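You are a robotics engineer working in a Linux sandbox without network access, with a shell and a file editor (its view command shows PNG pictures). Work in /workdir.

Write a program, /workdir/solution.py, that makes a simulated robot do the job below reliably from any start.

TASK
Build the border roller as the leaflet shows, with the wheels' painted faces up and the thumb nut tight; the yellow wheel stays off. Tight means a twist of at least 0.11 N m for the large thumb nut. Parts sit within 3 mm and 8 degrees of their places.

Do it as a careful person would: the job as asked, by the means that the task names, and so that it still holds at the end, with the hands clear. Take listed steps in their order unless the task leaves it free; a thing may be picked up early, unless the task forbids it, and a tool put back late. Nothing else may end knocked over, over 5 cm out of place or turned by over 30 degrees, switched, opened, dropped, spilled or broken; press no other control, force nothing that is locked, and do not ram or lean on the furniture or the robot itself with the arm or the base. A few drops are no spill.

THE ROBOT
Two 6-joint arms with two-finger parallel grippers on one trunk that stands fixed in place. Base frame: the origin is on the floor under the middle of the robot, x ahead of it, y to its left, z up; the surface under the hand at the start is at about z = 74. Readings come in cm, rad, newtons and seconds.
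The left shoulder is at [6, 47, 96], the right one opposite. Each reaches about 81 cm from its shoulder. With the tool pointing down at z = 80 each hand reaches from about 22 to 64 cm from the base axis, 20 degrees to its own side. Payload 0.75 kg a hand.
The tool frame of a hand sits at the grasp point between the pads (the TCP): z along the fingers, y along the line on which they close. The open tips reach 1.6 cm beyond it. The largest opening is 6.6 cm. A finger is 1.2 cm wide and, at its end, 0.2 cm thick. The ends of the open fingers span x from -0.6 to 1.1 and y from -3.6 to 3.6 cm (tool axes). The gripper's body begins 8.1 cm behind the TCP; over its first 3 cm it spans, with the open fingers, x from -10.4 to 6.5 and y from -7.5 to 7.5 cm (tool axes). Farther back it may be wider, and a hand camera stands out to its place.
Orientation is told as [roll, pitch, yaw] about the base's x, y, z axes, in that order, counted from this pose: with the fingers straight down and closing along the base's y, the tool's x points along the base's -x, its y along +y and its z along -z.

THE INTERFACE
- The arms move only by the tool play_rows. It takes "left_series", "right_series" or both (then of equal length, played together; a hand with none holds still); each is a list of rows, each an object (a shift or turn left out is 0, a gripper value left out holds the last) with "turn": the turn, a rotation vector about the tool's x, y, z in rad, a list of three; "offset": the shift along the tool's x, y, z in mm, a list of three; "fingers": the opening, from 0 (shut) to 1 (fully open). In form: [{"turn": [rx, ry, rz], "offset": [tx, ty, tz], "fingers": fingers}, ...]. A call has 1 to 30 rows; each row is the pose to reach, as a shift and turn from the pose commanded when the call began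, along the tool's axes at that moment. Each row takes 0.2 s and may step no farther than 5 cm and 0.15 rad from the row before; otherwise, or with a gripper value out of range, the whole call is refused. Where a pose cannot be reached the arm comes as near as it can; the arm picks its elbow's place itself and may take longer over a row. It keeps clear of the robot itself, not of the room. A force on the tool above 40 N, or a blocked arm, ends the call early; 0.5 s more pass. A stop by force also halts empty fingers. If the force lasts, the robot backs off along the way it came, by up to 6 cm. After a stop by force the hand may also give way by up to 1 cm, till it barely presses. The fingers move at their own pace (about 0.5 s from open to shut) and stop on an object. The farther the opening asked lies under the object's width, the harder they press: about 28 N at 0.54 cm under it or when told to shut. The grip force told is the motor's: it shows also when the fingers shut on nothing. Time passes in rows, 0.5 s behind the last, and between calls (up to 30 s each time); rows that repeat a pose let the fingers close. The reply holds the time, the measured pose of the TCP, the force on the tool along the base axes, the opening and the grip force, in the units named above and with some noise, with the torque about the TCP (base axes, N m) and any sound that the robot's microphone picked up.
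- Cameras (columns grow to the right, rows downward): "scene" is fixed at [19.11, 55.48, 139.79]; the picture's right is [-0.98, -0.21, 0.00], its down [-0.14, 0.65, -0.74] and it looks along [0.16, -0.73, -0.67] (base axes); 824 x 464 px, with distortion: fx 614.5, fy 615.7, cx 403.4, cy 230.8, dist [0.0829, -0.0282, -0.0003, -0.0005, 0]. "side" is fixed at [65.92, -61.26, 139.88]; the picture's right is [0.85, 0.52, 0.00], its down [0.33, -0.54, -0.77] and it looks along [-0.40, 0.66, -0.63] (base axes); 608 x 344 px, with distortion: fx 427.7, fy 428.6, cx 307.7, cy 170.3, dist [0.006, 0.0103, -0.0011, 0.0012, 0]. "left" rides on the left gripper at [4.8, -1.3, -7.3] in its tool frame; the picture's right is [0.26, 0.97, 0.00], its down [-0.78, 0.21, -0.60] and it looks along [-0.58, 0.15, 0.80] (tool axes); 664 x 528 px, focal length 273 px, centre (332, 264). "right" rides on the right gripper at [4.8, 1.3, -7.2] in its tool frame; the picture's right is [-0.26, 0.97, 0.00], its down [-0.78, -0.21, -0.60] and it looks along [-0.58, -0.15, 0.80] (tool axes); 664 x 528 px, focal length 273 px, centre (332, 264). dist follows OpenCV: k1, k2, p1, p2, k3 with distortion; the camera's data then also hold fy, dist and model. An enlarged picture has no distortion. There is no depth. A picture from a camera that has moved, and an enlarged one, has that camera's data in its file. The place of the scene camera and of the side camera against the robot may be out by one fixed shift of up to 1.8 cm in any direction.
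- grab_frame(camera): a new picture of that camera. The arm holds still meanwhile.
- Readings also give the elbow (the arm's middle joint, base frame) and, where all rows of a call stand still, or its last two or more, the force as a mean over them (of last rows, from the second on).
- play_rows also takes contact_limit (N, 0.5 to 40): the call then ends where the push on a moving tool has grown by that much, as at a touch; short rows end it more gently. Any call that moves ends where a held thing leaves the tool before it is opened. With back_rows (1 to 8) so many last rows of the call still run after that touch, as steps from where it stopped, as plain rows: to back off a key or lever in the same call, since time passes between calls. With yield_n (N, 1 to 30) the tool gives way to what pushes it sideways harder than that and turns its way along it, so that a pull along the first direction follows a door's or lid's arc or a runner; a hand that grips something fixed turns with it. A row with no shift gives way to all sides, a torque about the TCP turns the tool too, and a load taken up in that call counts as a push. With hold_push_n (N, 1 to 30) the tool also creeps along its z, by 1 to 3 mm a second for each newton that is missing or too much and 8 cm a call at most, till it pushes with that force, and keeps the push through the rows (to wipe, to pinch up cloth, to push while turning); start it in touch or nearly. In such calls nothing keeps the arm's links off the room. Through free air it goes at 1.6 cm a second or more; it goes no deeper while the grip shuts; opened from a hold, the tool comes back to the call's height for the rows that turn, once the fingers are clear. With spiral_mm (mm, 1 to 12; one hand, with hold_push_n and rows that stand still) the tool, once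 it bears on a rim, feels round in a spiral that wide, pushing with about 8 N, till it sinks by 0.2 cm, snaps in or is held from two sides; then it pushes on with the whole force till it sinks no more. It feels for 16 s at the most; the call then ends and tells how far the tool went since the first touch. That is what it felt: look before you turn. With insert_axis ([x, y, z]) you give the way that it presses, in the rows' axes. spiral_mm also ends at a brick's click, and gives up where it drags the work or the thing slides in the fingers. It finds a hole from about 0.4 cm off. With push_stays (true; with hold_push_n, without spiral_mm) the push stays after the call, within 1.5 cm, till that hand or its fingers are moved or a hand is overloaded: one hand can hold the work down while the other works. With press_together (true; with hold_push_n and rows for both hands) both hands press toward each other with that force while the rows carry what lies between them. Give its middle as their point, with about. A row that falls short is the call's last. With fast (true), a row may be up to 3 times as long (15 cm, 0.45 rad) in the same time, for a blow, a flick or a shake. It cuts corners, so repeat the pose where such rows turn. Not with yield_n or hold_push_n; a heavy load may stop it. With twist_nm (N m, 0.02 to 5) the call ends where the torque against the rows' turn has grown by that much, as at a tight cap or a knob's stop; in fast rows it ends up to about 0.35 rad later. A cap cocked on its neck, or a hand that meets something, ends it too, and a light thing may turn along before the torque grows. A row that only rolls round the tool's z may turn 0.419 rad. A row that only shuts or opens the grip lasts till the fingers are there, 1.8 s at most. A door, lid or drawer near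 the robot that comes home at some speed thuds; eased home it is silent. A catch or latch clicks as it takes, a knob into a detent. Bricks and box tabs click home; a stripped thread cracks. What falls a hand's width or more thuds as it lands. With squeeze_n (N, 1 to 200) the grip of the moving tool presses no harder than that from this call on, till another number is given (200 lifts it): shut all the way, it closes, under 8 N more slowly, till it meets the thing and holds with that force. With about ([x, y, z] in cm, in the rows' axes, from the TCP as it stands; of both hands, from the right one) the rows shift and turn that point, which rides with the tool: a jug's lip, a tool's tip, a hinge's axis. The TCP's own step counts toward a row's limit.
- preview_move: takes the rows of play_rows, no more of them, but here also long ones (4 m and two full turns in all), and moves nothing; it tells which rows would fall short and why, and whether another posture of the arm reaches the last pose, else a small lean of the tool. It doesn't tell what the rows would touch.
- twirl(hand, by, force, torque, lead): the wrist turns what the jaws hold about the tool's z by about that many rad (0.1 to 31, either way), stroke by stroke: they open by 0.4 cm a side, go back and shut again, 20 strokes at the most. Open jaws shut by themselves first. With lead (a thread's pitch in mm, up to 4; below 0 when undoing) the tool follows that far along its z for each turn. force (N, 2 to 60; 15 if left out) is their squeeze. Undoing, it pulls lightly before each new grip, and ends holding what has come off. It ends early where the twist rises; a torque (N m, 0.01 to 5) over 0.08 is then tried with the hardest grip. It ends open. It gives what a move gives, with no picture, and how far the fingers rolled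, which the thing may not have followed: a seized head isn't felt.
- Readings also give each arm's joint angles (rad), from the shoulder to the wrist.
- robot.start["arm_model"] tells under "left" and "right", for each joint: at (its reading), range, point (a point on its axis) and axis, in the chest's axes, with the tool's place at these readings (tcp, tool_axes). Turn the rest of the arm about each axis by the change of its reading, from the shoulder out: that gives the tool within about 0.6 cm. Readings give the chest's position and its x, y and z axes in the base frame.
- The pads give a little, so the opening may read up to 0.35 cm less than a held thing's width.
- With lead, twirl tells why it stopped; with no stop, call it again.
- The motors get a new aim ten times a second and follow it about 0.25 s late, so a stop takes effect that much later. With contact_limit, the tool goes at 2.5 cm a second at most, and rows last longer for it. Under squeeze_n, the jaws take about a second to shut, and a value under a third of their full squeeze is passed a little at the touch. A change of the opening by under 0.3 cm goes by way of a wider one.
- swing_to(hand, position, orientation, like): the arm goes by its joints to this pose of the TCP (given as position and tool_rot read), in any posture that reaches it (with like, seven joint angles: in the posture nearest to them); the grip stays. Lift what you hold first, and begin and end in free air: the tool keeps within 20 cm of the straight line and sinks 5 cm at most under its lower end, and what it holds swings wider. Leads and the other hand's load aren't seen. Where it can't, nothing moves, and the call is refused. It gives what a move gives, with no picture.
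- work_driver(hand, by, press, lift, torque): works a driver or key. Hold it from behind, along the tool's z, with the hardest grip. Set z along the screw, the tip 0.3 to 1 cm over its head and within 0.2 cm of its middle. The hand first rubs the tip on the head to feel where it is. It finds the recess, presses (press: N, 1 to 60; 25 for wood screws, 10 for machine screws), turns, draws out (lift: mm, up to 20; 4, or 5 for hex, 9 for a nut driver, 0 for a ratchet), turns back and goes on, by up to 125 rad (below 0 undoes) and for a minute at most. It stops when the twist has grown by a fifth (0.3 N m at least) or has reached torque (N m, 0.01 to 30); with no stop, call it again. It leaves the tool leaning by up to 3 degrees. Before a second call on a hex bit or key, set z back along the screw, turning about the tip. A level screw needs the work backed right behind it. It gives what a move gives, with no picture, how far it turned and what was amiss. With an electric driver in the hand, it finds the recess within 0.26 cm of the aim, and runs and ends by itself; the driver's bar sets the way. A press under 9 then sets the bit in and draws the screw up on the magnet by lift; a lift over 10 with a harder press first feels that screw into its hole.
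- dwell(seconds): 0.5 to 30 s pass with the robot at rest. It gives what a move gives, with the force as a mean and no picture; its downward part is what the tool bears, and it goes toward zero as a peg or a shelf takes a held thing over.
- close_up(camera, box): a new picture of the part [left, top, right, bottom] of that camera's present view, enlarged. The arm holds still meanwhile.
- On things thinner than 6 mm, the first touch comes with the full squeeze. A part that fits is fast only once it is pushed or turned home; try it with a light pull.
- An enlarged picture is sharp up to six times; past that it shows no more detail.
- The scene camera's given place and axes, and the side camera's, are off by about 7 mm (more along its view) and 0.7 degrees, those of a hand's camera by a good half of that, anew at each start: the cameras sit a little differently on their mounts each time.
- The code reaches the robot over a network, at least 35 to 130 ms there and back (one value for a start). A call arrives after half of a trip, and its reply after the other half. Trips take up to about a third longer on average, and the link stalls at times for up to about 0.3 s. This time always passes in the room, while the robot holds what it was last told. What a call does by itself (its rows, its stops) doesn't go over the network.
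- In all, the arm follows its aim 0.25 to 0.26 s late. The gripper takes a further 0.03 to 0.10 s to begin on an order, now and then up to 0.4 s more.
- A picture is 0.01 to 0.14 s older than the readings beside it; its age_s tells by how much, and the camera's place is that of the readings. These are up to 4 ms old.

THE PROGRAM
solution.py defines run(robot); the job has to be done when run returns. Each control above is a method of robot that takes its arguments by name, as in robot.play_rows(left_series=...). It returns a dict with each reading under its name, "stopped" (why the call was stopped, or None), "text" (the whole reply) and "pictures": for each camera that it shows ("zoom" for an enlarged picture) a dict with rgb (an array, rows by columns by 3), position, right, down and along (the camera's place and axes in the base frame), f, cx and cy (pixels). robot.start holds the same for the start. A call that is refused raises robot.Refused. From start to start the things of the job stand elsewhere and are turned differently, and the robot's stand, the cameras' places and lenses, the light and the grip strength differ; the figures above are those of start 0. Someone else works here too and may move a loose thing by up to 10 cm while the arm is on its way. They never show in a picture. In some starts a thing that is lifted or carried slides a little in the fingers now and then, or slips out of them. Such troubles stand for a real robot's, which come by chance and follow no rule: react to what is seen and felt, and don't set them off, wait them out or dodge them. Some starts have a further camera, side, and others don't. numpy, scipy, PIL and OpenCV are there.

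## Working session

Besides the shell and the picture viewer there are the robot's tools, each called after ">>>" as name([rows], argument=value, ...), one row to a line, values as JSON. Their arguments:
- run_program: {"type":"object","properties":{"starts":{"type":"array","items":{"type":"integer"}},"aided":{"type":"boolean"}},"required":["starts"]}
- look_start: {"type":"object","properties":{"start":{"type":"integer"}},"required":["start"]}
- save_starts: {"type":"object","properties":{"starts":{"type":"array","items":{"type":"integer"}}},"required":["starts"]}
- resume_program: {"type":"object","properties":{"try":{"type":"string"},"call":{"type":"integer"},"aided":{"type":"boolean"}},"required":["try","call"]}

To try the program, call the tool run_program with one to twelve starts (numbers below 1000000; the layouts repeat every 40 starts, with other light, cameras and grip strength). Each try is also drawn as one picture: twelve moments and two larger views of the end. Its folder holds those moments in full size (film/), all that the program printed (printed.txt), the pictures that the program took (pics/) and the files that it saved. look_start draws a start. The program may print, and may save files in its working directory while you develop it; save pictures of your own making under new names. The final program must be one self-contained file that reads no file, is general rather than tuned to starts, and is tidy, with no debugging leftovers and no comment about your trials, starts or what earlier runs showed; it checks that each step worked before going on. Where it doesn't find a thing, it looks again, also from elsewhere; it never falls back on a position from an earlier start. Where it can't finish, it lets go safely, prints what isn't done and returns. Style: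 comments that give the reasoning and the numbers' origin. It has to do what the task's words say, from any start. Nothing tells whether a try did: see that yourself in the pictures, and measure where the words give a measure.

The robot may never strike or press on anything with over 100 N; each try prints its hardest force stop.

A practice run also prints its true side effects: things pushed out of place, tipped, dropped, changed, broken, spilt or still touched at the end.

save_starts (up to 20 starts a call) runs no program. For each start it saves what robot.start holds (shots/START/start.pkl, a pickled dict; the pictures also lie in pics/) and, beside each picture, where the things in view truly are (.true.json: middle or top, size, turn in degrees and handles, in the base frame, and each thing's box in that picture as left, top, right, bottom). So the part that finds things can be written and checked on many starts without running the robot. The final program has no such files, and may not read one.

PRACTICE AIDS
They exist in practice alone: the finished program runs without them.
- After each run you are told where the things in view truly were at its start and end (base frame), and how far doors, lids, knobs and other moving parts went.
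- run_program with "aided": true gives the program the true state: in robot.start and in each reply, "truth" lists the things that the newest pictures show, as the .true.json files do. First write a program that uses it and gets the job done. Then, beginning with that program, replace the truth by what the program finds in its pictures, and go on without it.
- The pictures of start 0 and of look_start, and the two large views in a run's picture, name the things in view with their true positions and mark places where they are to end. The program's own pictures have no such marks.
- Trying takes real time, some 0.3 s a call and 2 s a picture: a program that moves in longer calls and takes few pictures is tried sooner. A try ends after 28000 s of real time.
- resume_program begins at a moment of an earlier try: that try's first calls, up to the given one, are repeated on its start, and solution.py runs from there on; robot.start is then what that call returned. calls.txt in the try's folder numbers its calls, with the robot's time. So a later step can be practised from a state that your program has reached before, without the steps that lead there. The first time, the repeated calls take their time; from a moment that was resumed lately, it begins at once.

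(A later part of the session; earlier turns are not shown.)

View /workdir/dev/m.png

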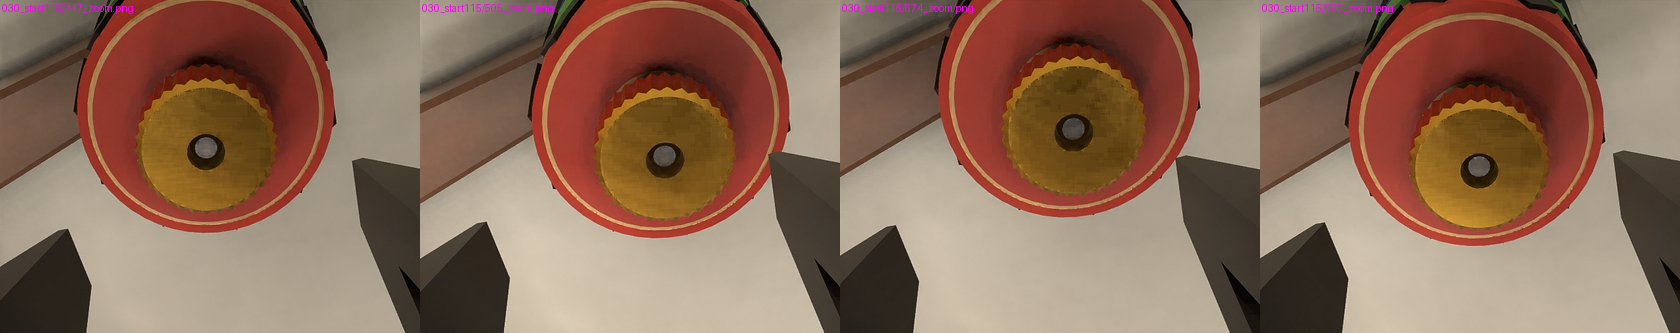

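```bash
cd /workdir; ls; ls dev src; wc -l src/*.py solution.py
```

```text
dev
pics
runs
shots
solution.py
src
start0
dev:
a.txt
arm0.py
b.txt
build.sh
cal.pkl
exp2.py
exp3.py
exp4.py
exp5.py
exp6.py
fit1.py
gstat.py
kin.py
leaf0.png
leaf1.png
m.png
m_scene0.png
m_scene1.png
mont.py
off.py
pic.py
plans.pkl
pnp.pkl
pnp.py
pp.py
probe2.py
probe3.py
probe4.py
rect.py
resume_head.py
run1.py
run2.py
run3.py
sol_025.py
sol_027.py
sol_030.py
sum.sh
sv3.png
sv35.png
t1.py
t10.py
t11.py
t12.py
t13.py
t14.py
t14a.txt
t14b.txt
t14m.py
t15.py
t16.py
t17.py
t18.py
t19.py
t2.py
t20.py
t21.py
t22.py
t23.py
t3.py
t4.py
t5.py
t6.py
t7.py
t8.py
t9.py
tips.pkl
util.py
worlds.pkl

src:
a_base.py
b_see.py
c_find.py
d_plan.py
e_job.py
   321 src/a_base.py
   139 src/b_see.py
   191 src/c_find.py
   317 src/d_plan.py
   516 src/e_job.py
  1492 solution.py
  2976 total
```

```bash
cd /workdir; cat src/a_base.py src/b_see.py
```

```text
"""Builds the border roller: spacer, blue, spacer, green, spacer, red wheel, thumb nut.

Lengths are in cm and angles in rad, in the base frame, unless a comment says otherwise.
"""
from collections import Counter, namedtuple
from contextlib import contextmanager

import cv2
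import numpy as np
from scipy import ndimage
from scipy.optimize import least_squares
from scipy.spatial.transform import Rotation

TABLE = 74.0
UP = np.array([0.0, 0.0, 1.0])
TOOL_DOWN = np.diag([-1.0, 1.0, -1.0])   # the tool's axes at roll = pitch = yaw = 0
JOINTS = [0, 1, 3, 4, 5, 6]              # the third joint reading is a dummy
OPENING = 6.6
FINGER_TIP = 1.6                         # how far the tips reach beyond the TCP
WRIST = 20.0                             # how far the wrist lies behind it
PAD_MIDDLE = 0.3                         # the hand cameras show the tips to span tool x = -0.2 to 0.85
import pickle, time, traceback #DEV
np.set_printoptions(precision=2, suppress=True, linewidth=200) #DEV
LOG = []; VIEWS = []; FITS = [] #DEV
def say(*a): print(f"[{LOG[-1][5] if LOG else 0:.0f}]", *a, file=open("dev.txt", "a"), flush=True) #DEV


class Trouble(Exception):
    """The job cannot go on."""


class Setback(Exception):
    """A step did not work; the things have to be looked at afresh."""


def rot(vector):
    return Rotation.from_rotvec(vector).as_matrix()


def rot_vector(matrix):
    return Rotation.from_matrix(matrix).as_rotvec()


def wrap(angle):
    return (angle + np.pi) % (2 * np.pi) - np.pi


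def heading(angle):
    return np.stack([np.cos(angle), np.sin(angle), np.zeros_like(angle)], -1)


def at(xy, height):
    """The point, or points, at that height above the table."""
    xy = np.asarray(xy, float)[..., :2]
    return np.concatenate([xy, np.full_like(xy[..., :1], TABLE + height)], -1)


def flat_distance(a, b):
    return float(np.hypot(a[0] - b[0], a[1] - b[1]))


def line_distance(p, a, b):
    """From p to the line between a and b, seen from above."""
    offset, line = (p - a)[..., :2], (b - a)[..., :2]
    share = np.clip((offset * line).sum(-1) / (line ** 2).sum(-1), 0, 1)
    return np.linalg.norm(offset - share[..., None] * line, axis=-1)


def attitude(yaw, lean=0.0):
    """Tool axes with the jaws closing level, the hand camera facing the heading `yaw`,
    and the fingers leaning towards that heading."""
    yaw, lean = np.broadcast_arrays(yaw, lean)
    along = np.sin(lean)[..., None] * heading(yaw) - np.cos(lean)[..., None] * UP
    across = heading(yaw + np.pi / 2)
    return np.stack([np.cross(across, along), across, along], -1)


def yaw_of(R):
    return np.arctan2(-R[..., 0, 1], R[..., 1, 1])


# ---------------------------------------------------------------- the arms

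class Chain:
    """One arm's kinematics, from robot.start["arm_model"]."""

    def __init__(self, start, side):
        model = start["arm_model"][side]
        chest_axes = np.array(start["chest axes"], float).T
        chest = np.array(start["chest position"], float)
        self.home = np.array(model["at"])[JOINTS]
        self.limits = np.array(model["range"])[JOINTS]
        self.points = np.array(model["point"])[JOINTS] @ chest_axes.T + chest
        self.axes = np.array(model["axis"])[JOINTS] @ chest_axes.T
        self.axes /= np.linalg.norm(self.axes, axis=1)[:, None]
        self.tcp = chest_axes @ np.array(model["tcp"]) + chest
        self.tool = Rotation.from_matrix(chest_axes @ np.array(model["tool_axes"]).T).as_matrix()

    def _links(self, q):
        turns = rot(self.axes * (q - self.home)[:, None])
        R, t, points, axes = np.eye(3), np.zeros(3), [], []
        for point, axis, turn in zip(self.points, self.axes, turns):
            points.append(R @ point + t)
            axes.append(R @ axis)
            t = t + R @ (point - turn @ point)
            R = R @ turn
        return R @ self.tcp + t, R @ self.tool, np.array(points), np.array(axes)

    def forward(self, q):
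        return self._links(q)[:2]

    def inverse(self, p, R, q):
        """Joint angles near q for the pose, and the error left (turns count with the lever
        from wrist to TCP)."""
        for _ in range(60):
            now_p, now_R, points, axes = self._links(q)
            error = np.r_[p - now_p, WRIST * rot_vector(R @ now_R.T)]
            if np.linalg.norm(error) < 1e-4:
                break
            jac = np.vstack([np.cross(axes, now_p - points).T, WRIST * axes.T])
            step = np.linalg.solve(jac.T @ jac + 0.05 * np.eye(6), jac.T @ error)
            q = np.clip(q + step * min(1, 0.3 / np.abs(step).max()), *self.limits.T)
        return q, np.linalg.norm(error)


class Arm:
    """An arm with its hand camera. p and R are the tool's true pose: the readings, put
    right by `errors` (six joint offsets, the camera's shift and its turn on the mount)."""

    # Command minus reading of each joint after it has moved in its minus and in its plus
    # direction. Friction makes the two differ; gravity shifts both at shoulder and elbow.
    LAG = np.array([[-0.003, -0.048, -0.02, -0.002, -0.003, -0.002], [0.003, -0.008, 0.0, 0.002, 0.003, 0.002]])

    def __init__(self, robot, side):
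        self.robot, self.side = robot, side
        self.sign = 1 if side == "left" else -1
        self.chain = Chain(robot.start, side)
        self.shoulder = self.chain.points[1]
        self.errors = np.zeros(12)
        self.lag = self.LAG.copy()
        self._take(robot.start)
        self.command = self.q + self.LAG.mean(0)
        self.anchored = False  # whether `command` is known for sure
        self.picture = robot.start["pictures"][side]
        p, R = self.chain.forward(self.q)
        axes = np.array([self.picture[name] for name in ("right", "down", "along")], float).T
        self.mount_p = R.T @ (self.picture["position"] - p)
        self.mount_R = Rotation.from_matrix(R.T @ axes).as_matrix()
        self.mat_colour = np.ones(3)
        self.clear = None      # where in its picture the open fingers leave the view free

    def _take(self, reply):
        """The pose is read finer than the joints are, so the joints are found from it."""
        self.reply = reply
        p = np.array(reply[self.side + "_position"], float)
        R = Rotation.from_euler("xyz", reply[self.side + "_tool_rot"]).as_matrix() @ TOOL_DOWN
        self.q = self.chain.inverse(p, R, np.array(reply[self.side + "_joint angles"])[JOINTS])[0]
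        self.width = reply[self.side + "_grip_width"]

    @property
    def p(self):
        return self.chain.forward(self.q + self.errors[:6])[0]

    @property
    def R(self):
        return self.chain.forward(self.q + self.errors[:6])[1]

    @property
    def twist(self):
        """The torque against a clockwise turn of the upright tool, in N m."""
        return self.reply[self.side + "_moment"][2]

    def camera_pose(self, q, errors=None):
        errors = self.errors if errors is None else errors
        p, R = self.chain.forward(q + errors[:6])
        return p + R @ (self.mount_p + errors[6:9]), R @ self.mount_R @ rot(errors[9:])

    def outward(self, p):
        """The heading from the shoulder to p."""
        return np.arctan2(p[..., 1] - self.shoulder[1], p[..., 0] - self.shoulder[0])

    def roll(self, p, R):
        """About how far the wrist is rolled in that pose."""
        return wrap(yaw_of(R) - self.outward(p - WRIST * R[..., 2]))

    def joints_for(self, p, R):
        """Joint readings at which the tool truly has this pose, elbow up."""
        seed = np.array([-self.sign * self.outward(p - WRIST * R[:, 2]), 0.5, 1.2, 0, 1.3, self.sign * self.roll(p, R)])
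        q, error = self.chain.inverse(p, R, np.clip(seed, *self.chain.limits.T))
        if error > 0.05:
            raise Setback(f"the {self.side} arm cannot reach {np.round(p, 1)}")
        return q - self.errors[:6]

    def row(self, q):
        """The row that commands these joint angles."""
        (p, R), (base_p, base_R) = self.chain.forward(q), self.chain.forward(self.command)
        return {"offset": (10 * base_R.T @ (p - base_p)).tolist(), "turn": rot_vector(base_R.T @ R).tolist()}

    def reaches(self, p, R):
        """Whether the robot would let the tool go straight down to that pose."""
        rows = [self.row(self.joints_for(p, R) + self.lag[1])]
        return "fall short" not in self.robot.preview_move(**{self.side + "_series": rows})["text"]

    def anchor(self):
        """Rows count from the commanded pose, which is not told: command a known one.
        For free air only."""
        self.command = self.q + self.LAG.mean(0)
        p, R = self.chain.forward(self.command)
        rpy = Rotation.from_matrix(R @ TOOL_DOWN).as_euler("xyz")
        self._take(self.robot.swing_to(hand=self.side, position=p.tolist(), orientation=rpy.tolist(),
                                       like=self.reply[self.side + "_joint angles"]))
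        self.anchored = True

    def play(self, path, opening=None, **options):
        """Commands the joint vectors in `path`, with rows put in between to stay well under
        the limits of 5 cm and 0.15 rad a row."""
        poses, before = [], self.command
        for q in path:
            (p, R), (last_p, last_R) = self.chain.forward(q), self.chain.forward(before)
            count = int(max(np.linalg.norm(p - last_p) / 4, np.linalg.norm(rot_vector(R @ last_R.T)) / 0.135)) + 1
            poses += [before + (q - before) * (step + 1) / count for step in range(count)]
            before = q
        fingers = {} if opening is None else {"fingers": float(min(1, opening / OPENING))}
        for first in range(0, len(poses), 25):
            part = poses[first:first + 25]
            rows = [{**self.row(q), **fingers} for q in part]
            q0 = self.q #DEV
            self._take(self.robot.play_rows(**{self.side + "_series": rows}, **options))
            self.command = part[-1]
            LOG.append((self.side, q0, self.q, self.command, len(rows), self.reply["clock"], self.reply[self.side + "_ft_force"], self.width)) #DEV
            if self.reply["stopped"] or "out of reach" in self.reply["text"]:
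                say("STOPPED", self.reply["stopped"], self.p, self.width, self.reply[self.side + "_ft_force"], [l for l in self.reply["text"].split("\n") if "out of reach" in l]) #DEV
                self.command, self.anchored = self.q, False
                raise Setback(f"the {self.side} arm did not arrive ({self.reply['stopped'] or 'out of reach'})")

    def follow(self, goals, opening=None, learn=True):
        """Takes the joints through `goals`. Each is commanded ahead by its lag for the way
        it goes, and in free air that lag is learnt anew from where the joint comes to rest."""
        path, before, lag, way = [], self.q, self.command - self.q, np.zeros(6)
        for goal in goals:
            way = np.where(np.abs(goal - before) > 3e-4, np.sign(goal - before), way)
            lag = np.where(way > 0, self.lag[1], np.where(way < 0, self.lag[0], lag))
            path.append(goal + lag)
            before = goal
        self.play(path + path[-1:], opening)
        if learn and self.anchored:
            seen = np.clip(self.command - self.q, self.LAG[0] - 0.02, self.LAG[1] + 0.02)
            if np.abs(self.command - self.q - seen).max() > 0.02: say("FAR OFF", self.command - self.q) #DEV
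            self.lag += 0.7 * (seen - self.lag) * np.array([way < 0, way > 0])

    def move(self, p, R=None, pace=2.5, opening=None, learn=True):
        """The TCP goes to p along a straight line, at `pace` cm a row."""
        from_p, from_R = self.p, self.R
        turn = np.zeros(3) if R is None else rot_vector(R @ from_R.T)
        count = int(max(np.linalg.norm(p - from_p) / pace, np.linalg.norm(turn) / 0.1)) + 1
        q, goals = self.q + self.errors[:6], []
        for share in np.arange(1, count + 1) / count:
            q = self.chain.inverse(from_p + share * (p - from_p), rot(share * turn) @ from_R, q)[0]
            goals.append(q - self.errors[:6])
        self.follow(goals, opening, learn)
        if self.verbose: say("     move to", p - TABLE * UP, "err mm", 10 * (self.p - p), "deg", 57.3 * rot_vector(self.R @ (rot(turn) @ from_R).T), "F", self.reply[self.side + "_ft_force"], "w", self.width) #DEV
    verbose = False #DEV

    def settle(self, p, R):
        """Friction scatters the end of a move by up to 0.5 cm. Repeats it, ever less fussily."""
        for tolerance in np.linspace(0.14, 0.35, 8):
            if np.linalg.norm(self.p - p) < tolerance:
                break
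            self.move(p, R)

    def travel(self, p, R, opening=None):
        """A long move through free air, straight in joint space but never below its ends."""
        goal = self.joints_for(p, R)
        count = int(max(np.linalg.norm(p - self.p) / 3, np.abs(goal - self.q).max() / 0.11)) + 1
        goals = []
        for share in np.arange(1, count + 1) / count:
            q = self.q + share * (goal - self.q) + self.errors[:6]
            via_p, via_R = self.chain.forward(q)
            via_p[2] = max(via_p[2], self.p[2] + share * (p[2] - self.p[2]))
            goals.append(self.chain.inverse(via_p, via_R, q)[0] - self.errors[:6])
        self.follow(goals, opening)
        if self.verbose: say("     travel to", p - TABLE * UP, "err mm", 10 * (self.p - p), "deg", 57.3 * rot_vector(self.R @ R.T), "w", self.width) #DEV

    def jaws(self, opening, **options):
        self.play([self.command] * 3, opening, **options)

    def relax(self):
        """Commands the middle of each joint's friction band. The arm stays where it is,
        but no longer tends to creep on in the direction it came."""
        self.play([self.q + self.lag.mean(0)] * 2)

    def roll_to(self, angle, pace, **options):
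        """Turns the last joint alone, to that angle clockwise from its middle as seen along
        the fingers. Returns whether it got there without being stopped."""
        turn = angle + self.sign * self.command[5]
        count = int(abs(turn) / pace) + 1
        rows = [{"turn": [0.0, 0.0, float(turn * step / count)]} for step in [*range(1, count + 1), count]]
        before = self.q
        self._take(self.robot.play_rows(**{self.side + "_series": rows}, **options))
        q0 = before; r = self.reply; say(f"   roll t={r['clock']} q7 {-self.sign * q0[5]:.3f}->{-self.sign * self.q[5]:.3f} of {angle:.3f} M", r[self.side + "_moment"], "F", r[self.side + "_ft_force"], "w", self.width, r[self.side + "_grasp_force"], (r["stopped"] or "")[:70], [l for l in r["text"].split("\n") if "sound" in l or "heard" in l]) #DEV
        if self.reply["stopped"]:
            self.command, self.anchored = np.r_[before[:5], self.q[5]], False
            return False
        self.command = np.r_[self.command[:5], -self.sign * angle]
        return True

    def look(self, centre=None, radius=3.0):
        """A picture of the hand camera, enlarged to a ball round `centre` if that is given."""
        if centre is None:
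            return View(self.robot.grab_frame(camera=self.side)["pictures"][self.side], self)
        c, R = self.camera_pose(self.q)
        x, y, z = (centre - c) @ R
        pic = self.picture
        rows, columns = pic["rgb"].shape[:2]
        z = max(z, 1.0)
        u, v = pic["cx"] + pic["f"] * x / z, pic["cy"] + pic["f"] * y / z
        # Off its axis the wide lens stretches a ball by 1 / cos of the angle.
        half = min(pic["f"] * radius * np.linalg.norm([x, y, z]) / z ** 2, rows / 2)
        u, v = np.clip(u, half, columns - half), np.clip(v, half, rows - half)
        box = [int(u - half), int(v - half), int(u + half), int(v + half)]
        return View(self.robot.close_up(camera=self.side, box=box)["pictures"]["zoom"], self)


# ---------------------------------------------------------------- seeing

# A round thing is known by its rims: radius, depth under the top face, and the arc that shows.
# An arc is a range of the cosine between the rim's outward normal and the way to the camera.
# The sizes were measured in enlarged pictures.
Shape = namedtuple("Shape", "radius height rims")
ALL, NEAR, FAR = (-1, 1), (0.4, 1), (-1, -0.4)
WHEEL = Shape(2.6, 1.6, [(0.435, 0, ALL), (1.1, 0, ALL), (2.2, 0, ALL)])
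SPACER = Shape(1.0, 0.8, [(0.44, 0, ALL), (0.96, 0, FAR), (0.98, 0.8, NEAR), (0.44, 0.7, (-1, -0.8))])
NUT = Shape(1.25, 1.4, [(0.34, 0, ALL), (1.15, 0, ALL)])
HEAD = Shape(1.9, 1.8, [(1.88, 0.2, ALL)])
AXLE = Shape(0.4, 10.3, [(0.2, 0, ALL), (0.3, 0.1, (-1, 0.3))])
GRIP = Shape(1.4, 1.8, [])                                     # the handle's far end
STACKED_WHEEL = WHEEL._replace(rims=WHEEL.rims[1:])            # the axle hides the hole
STACKED_SPACER = SPACER._replace(rims=[(0.98, 0, ALL)])

# Hues as (log red/green, log blue/green) against the grey mat, measured likewise.
PAINTS = {"blue": (-0.34, 0.52), "green": (-0.43, -0.64), "red": (0.9, -0.14), "yellow": (0.13, -1.0)}
GREY, HUB, BRASS = (0, 0), (0.17, -0.29), (0.2, -0.85)
BROWN, WOOD, BOARD = (0.29, -0.13), (0.2, -0.33), (0.3, -0.55)    # handle, bare table, drying board

SHAPES = {"spacer": SPACER, "nut": NUT, "handle": AXLE, **dict.fromkeys(PAINTS, WHEEL)}
STACKED = {"spacer": STACKED_SPACER, "nut": NUT, **dict.fromkeys(PAINTS, STACKED_WHEEL)}


def hue_distance(colour, wanted):
    hue = np.log(colour[..., ::2] + 0.02) - np.log(colour[..., 1:2] + 0.02)
    return np.linalg.norm(hue - wanted, axis=-1)


def edge_field(image, blur):
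    """Each pixel's edge as (cos, sin) of twice its normal's angle, so that light-to-dark and
    dark-to-light count alike. The length nears 1 where a colour steps by far more than 10 %."""
    smooth = np.log(cv2.GaussianBlur(image, (0, 0), blur) + 0.08)
    down, right = np.gradient(smooth * 2.5 * blur, axis=(0, 1))
    size = np.sqrt((right ** 2 + down ** 2).sum(2)) + 1e-6
    field = np.dstack([(right ** 2 - down ** 2).sum(2), 2 * (right * down).sum(2)])
    return (field / (size * (size + 0.1))[..., None]).astype(np.float32)


class View:
    """A picture of a hand camera, taken at the arm's last reading. Colours count against
    the mat's, which takes out each camera's cast and brightness."""

    def __init__(self, picture, arm):
        self.arm, self.q, self.raw = arm, arm.q, picture["rgb"]
        self.f, self.middle = picture["f"], np.array([picture["cx"], picture["cy"]])
        self.update()
        VIEWS.append((arm.side, self.c, self.R, self.f, self.middle, arm.mat_colour, arm.p, arm.R)); self.number = len(VIEWS) - 1 #DEV

    def update(self):
        self.c, self.R = self.arm.camera_pose(self.q)
        rgb = (self.raw / self.arm.mat_colour).astype(np.float32)
        # An overexposed channel is taken to be as bright as the brightest.
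        self.rgb = np.where(self.raw >= 248, rgb.max(2, keepdims=True), rgb)

    def project(self, points, pose=None):
        c, R = pose or (self.c, self.R)
        local = (points - c) @ R
        return self.middle + self.f * local[..., :2] / np.maximum(local[..., 2:], 1e-3)

    def sample(self, points, image=None, corner=0):
        """The colours at a 2-d array of points; black outside the picture."""
        pixels = (self.project(points) - corner).astype(np.float32)
        return cv2.remap(self.rgb if image is None else image, pixels, None, cv2.INTER_LINEAR)

    def colour(self, centre, radius):
        """The median colour on a level circle."""
        turns = np.linspace(0, 2 * np.pi, 48, endpoint=False)
        return np.median(self.sample(centre + radius * heading(turns)[None])[0], axis=0)

    def kind_at(self, shape, centre):
        """What the colours on the top face make of a thing whose rims fit there."""
        face = self.colour(centre, 0.75)
        if shape is SPACER:
            return "spacer" if hue_distance(face, GREY) < 0.25 else None
        if shape is NUT:
            # Seen from straight above the brass glints: it outshines the mat, or is overexposed.
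            glints = face[1] > min(1.15, 240 / self.arm.mat_colour[1])
            return "nut" if glints or hue_distance(face, BRASS) < 0.55 else None
        # The wooden hub tells a wheel from the leaflet's prints, whose hubs are olive.
        paint = self.colour(centre, 1.65)
        kind = min(PAINTS, key=lambda name: hue_distance(paint, PAINTS[name]))
        return kind if hue_distance(face, HUB) < 0.35 and hue_distance(paint, PAINTS[kind]) < 0.5 else None

    def fit(self, shape, centre, reach, rise=0.0, tilt=0.0, axis=UP):
        """Lays the shape's rims on the picture's edges, within `reach` to the side of `centre`
        (the middle of the top face), `rise` along the axis and `tilt` of the axis.
        Returns the centre, the axis and the match, 0 to 1."""
        FITS.append((self.number, tuple(shape), centre, reach, rise, tilt, axis, traceback.extract_stack()[-2].name)) #DEV
        toward = self.c - centre
        side = np.cross(axis, toward + 1e-3)
        side /= np.linalg.norm(side)
        frame = np.array([np.cross(side, axis), side, axis])
        # Rising along the line of sight leaves the thing's place in the picture alone.
        shifts = np.array([frame[0], side, toward / (toward @ axis)])
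        ring = heading(np.linspace(0, 2 * np.pi, 40, endpoint=False))
        arcs = [(r, depth, ring[(ring[:, 0] >= lo) & (ring[:, 0] <= hi)]) for r, depth, (lo, hi) in shape.rims]
        points = np.vstack([r * arc - depth * UP for r, depth, arc in arcs])
        tangents = np.vstack([np.cross(UP, arc) for _, _, arc in arcs]) @ frame
        run = self.project(centre + points @ frame + 0.01 * tangents) - self.project(centre + points @ frame)
        angle = 2 * np.arctan2(run[:, 0], -run[:, 1])
        normals = np.stack([np.cos(angle), np.sin(angle)], -1)

        bounds = self.project(centre + (1.5 * reach + 1.3 * shape.radius + rise) * ring @ frame)
        corner = np.clip(bounds.min(0) - 8, 0, None).astype(int)
        end = np.clip(bounds.max(0) + 8, 0, 1e4).astype(int)
        crop = self.rgb[corner[1]:end[1], corner[0]:end[0]]
        if min(crop.shape[:2]) < 10:
            return centre, axis, 0.0
        scale = self.f / np.linalg.norm(toward)

        def match(poses, field):
            turned = (points + np.cross(poses[:, None, 3:], points)) @ frame
            edges = self.sample(centre + poses[:, None, :3] @ shifts + turned, field, corner)
            return (edges * normals).sum(2).mean(1)

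        # Cross-entropy search: draw poses, keep the best, draw again from their spread.
        random = np.random.default_rng(0)
        limit = np.array([reach, reach, rise, tilt, tilt, 0])
        size = max(rim[0] for rim in shape.rims)
        coarse = max(0.03 * size + 0.012 * reach, 0.8 / scale)
        fine = max(0.012, 0 if rise else 0.02 * size, 0.8 / scale)    # the distance may be 2 % out
        field = edge_field(crop, coarse * scale)
        draws = int(min(8000, (300 + 4 * (reach / coarse) ** 2) * (1 + 8 * rise)))
        poses = random.uniform(-1, 1, (draws, 6)) * limit * [1, 1, 0.8, 0.3, 0.3, 0]
        poses = poses[np.argsort(-match(poses, field))[:1]]
        spread = np.diag(np.minimum(limit, [1.5 * coarse, 1.5 * coarse, 0.2, 0.08, 0.08, 0]) ** 2)
        for step in range(16 if rise else 8):
            if step == 5:
                field = edge_field(crop, fine * scale)
            poses = np.clip(random.multivariate_normal(poses.mean(0), spread, 300 if rise else 100), -limit, limit)
            scores = match(poses, field)
            poses = poses[np.argsort(-scores)[:len(poses) // 10]]
            spread = 0.2 * spread + 1.6 * np.cov(poses.T)
        best = poses.mean(0)
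        return centre + best[:3] @ shifts, rot(best[3:] @ frame) @ axis, float(scores.max())
```

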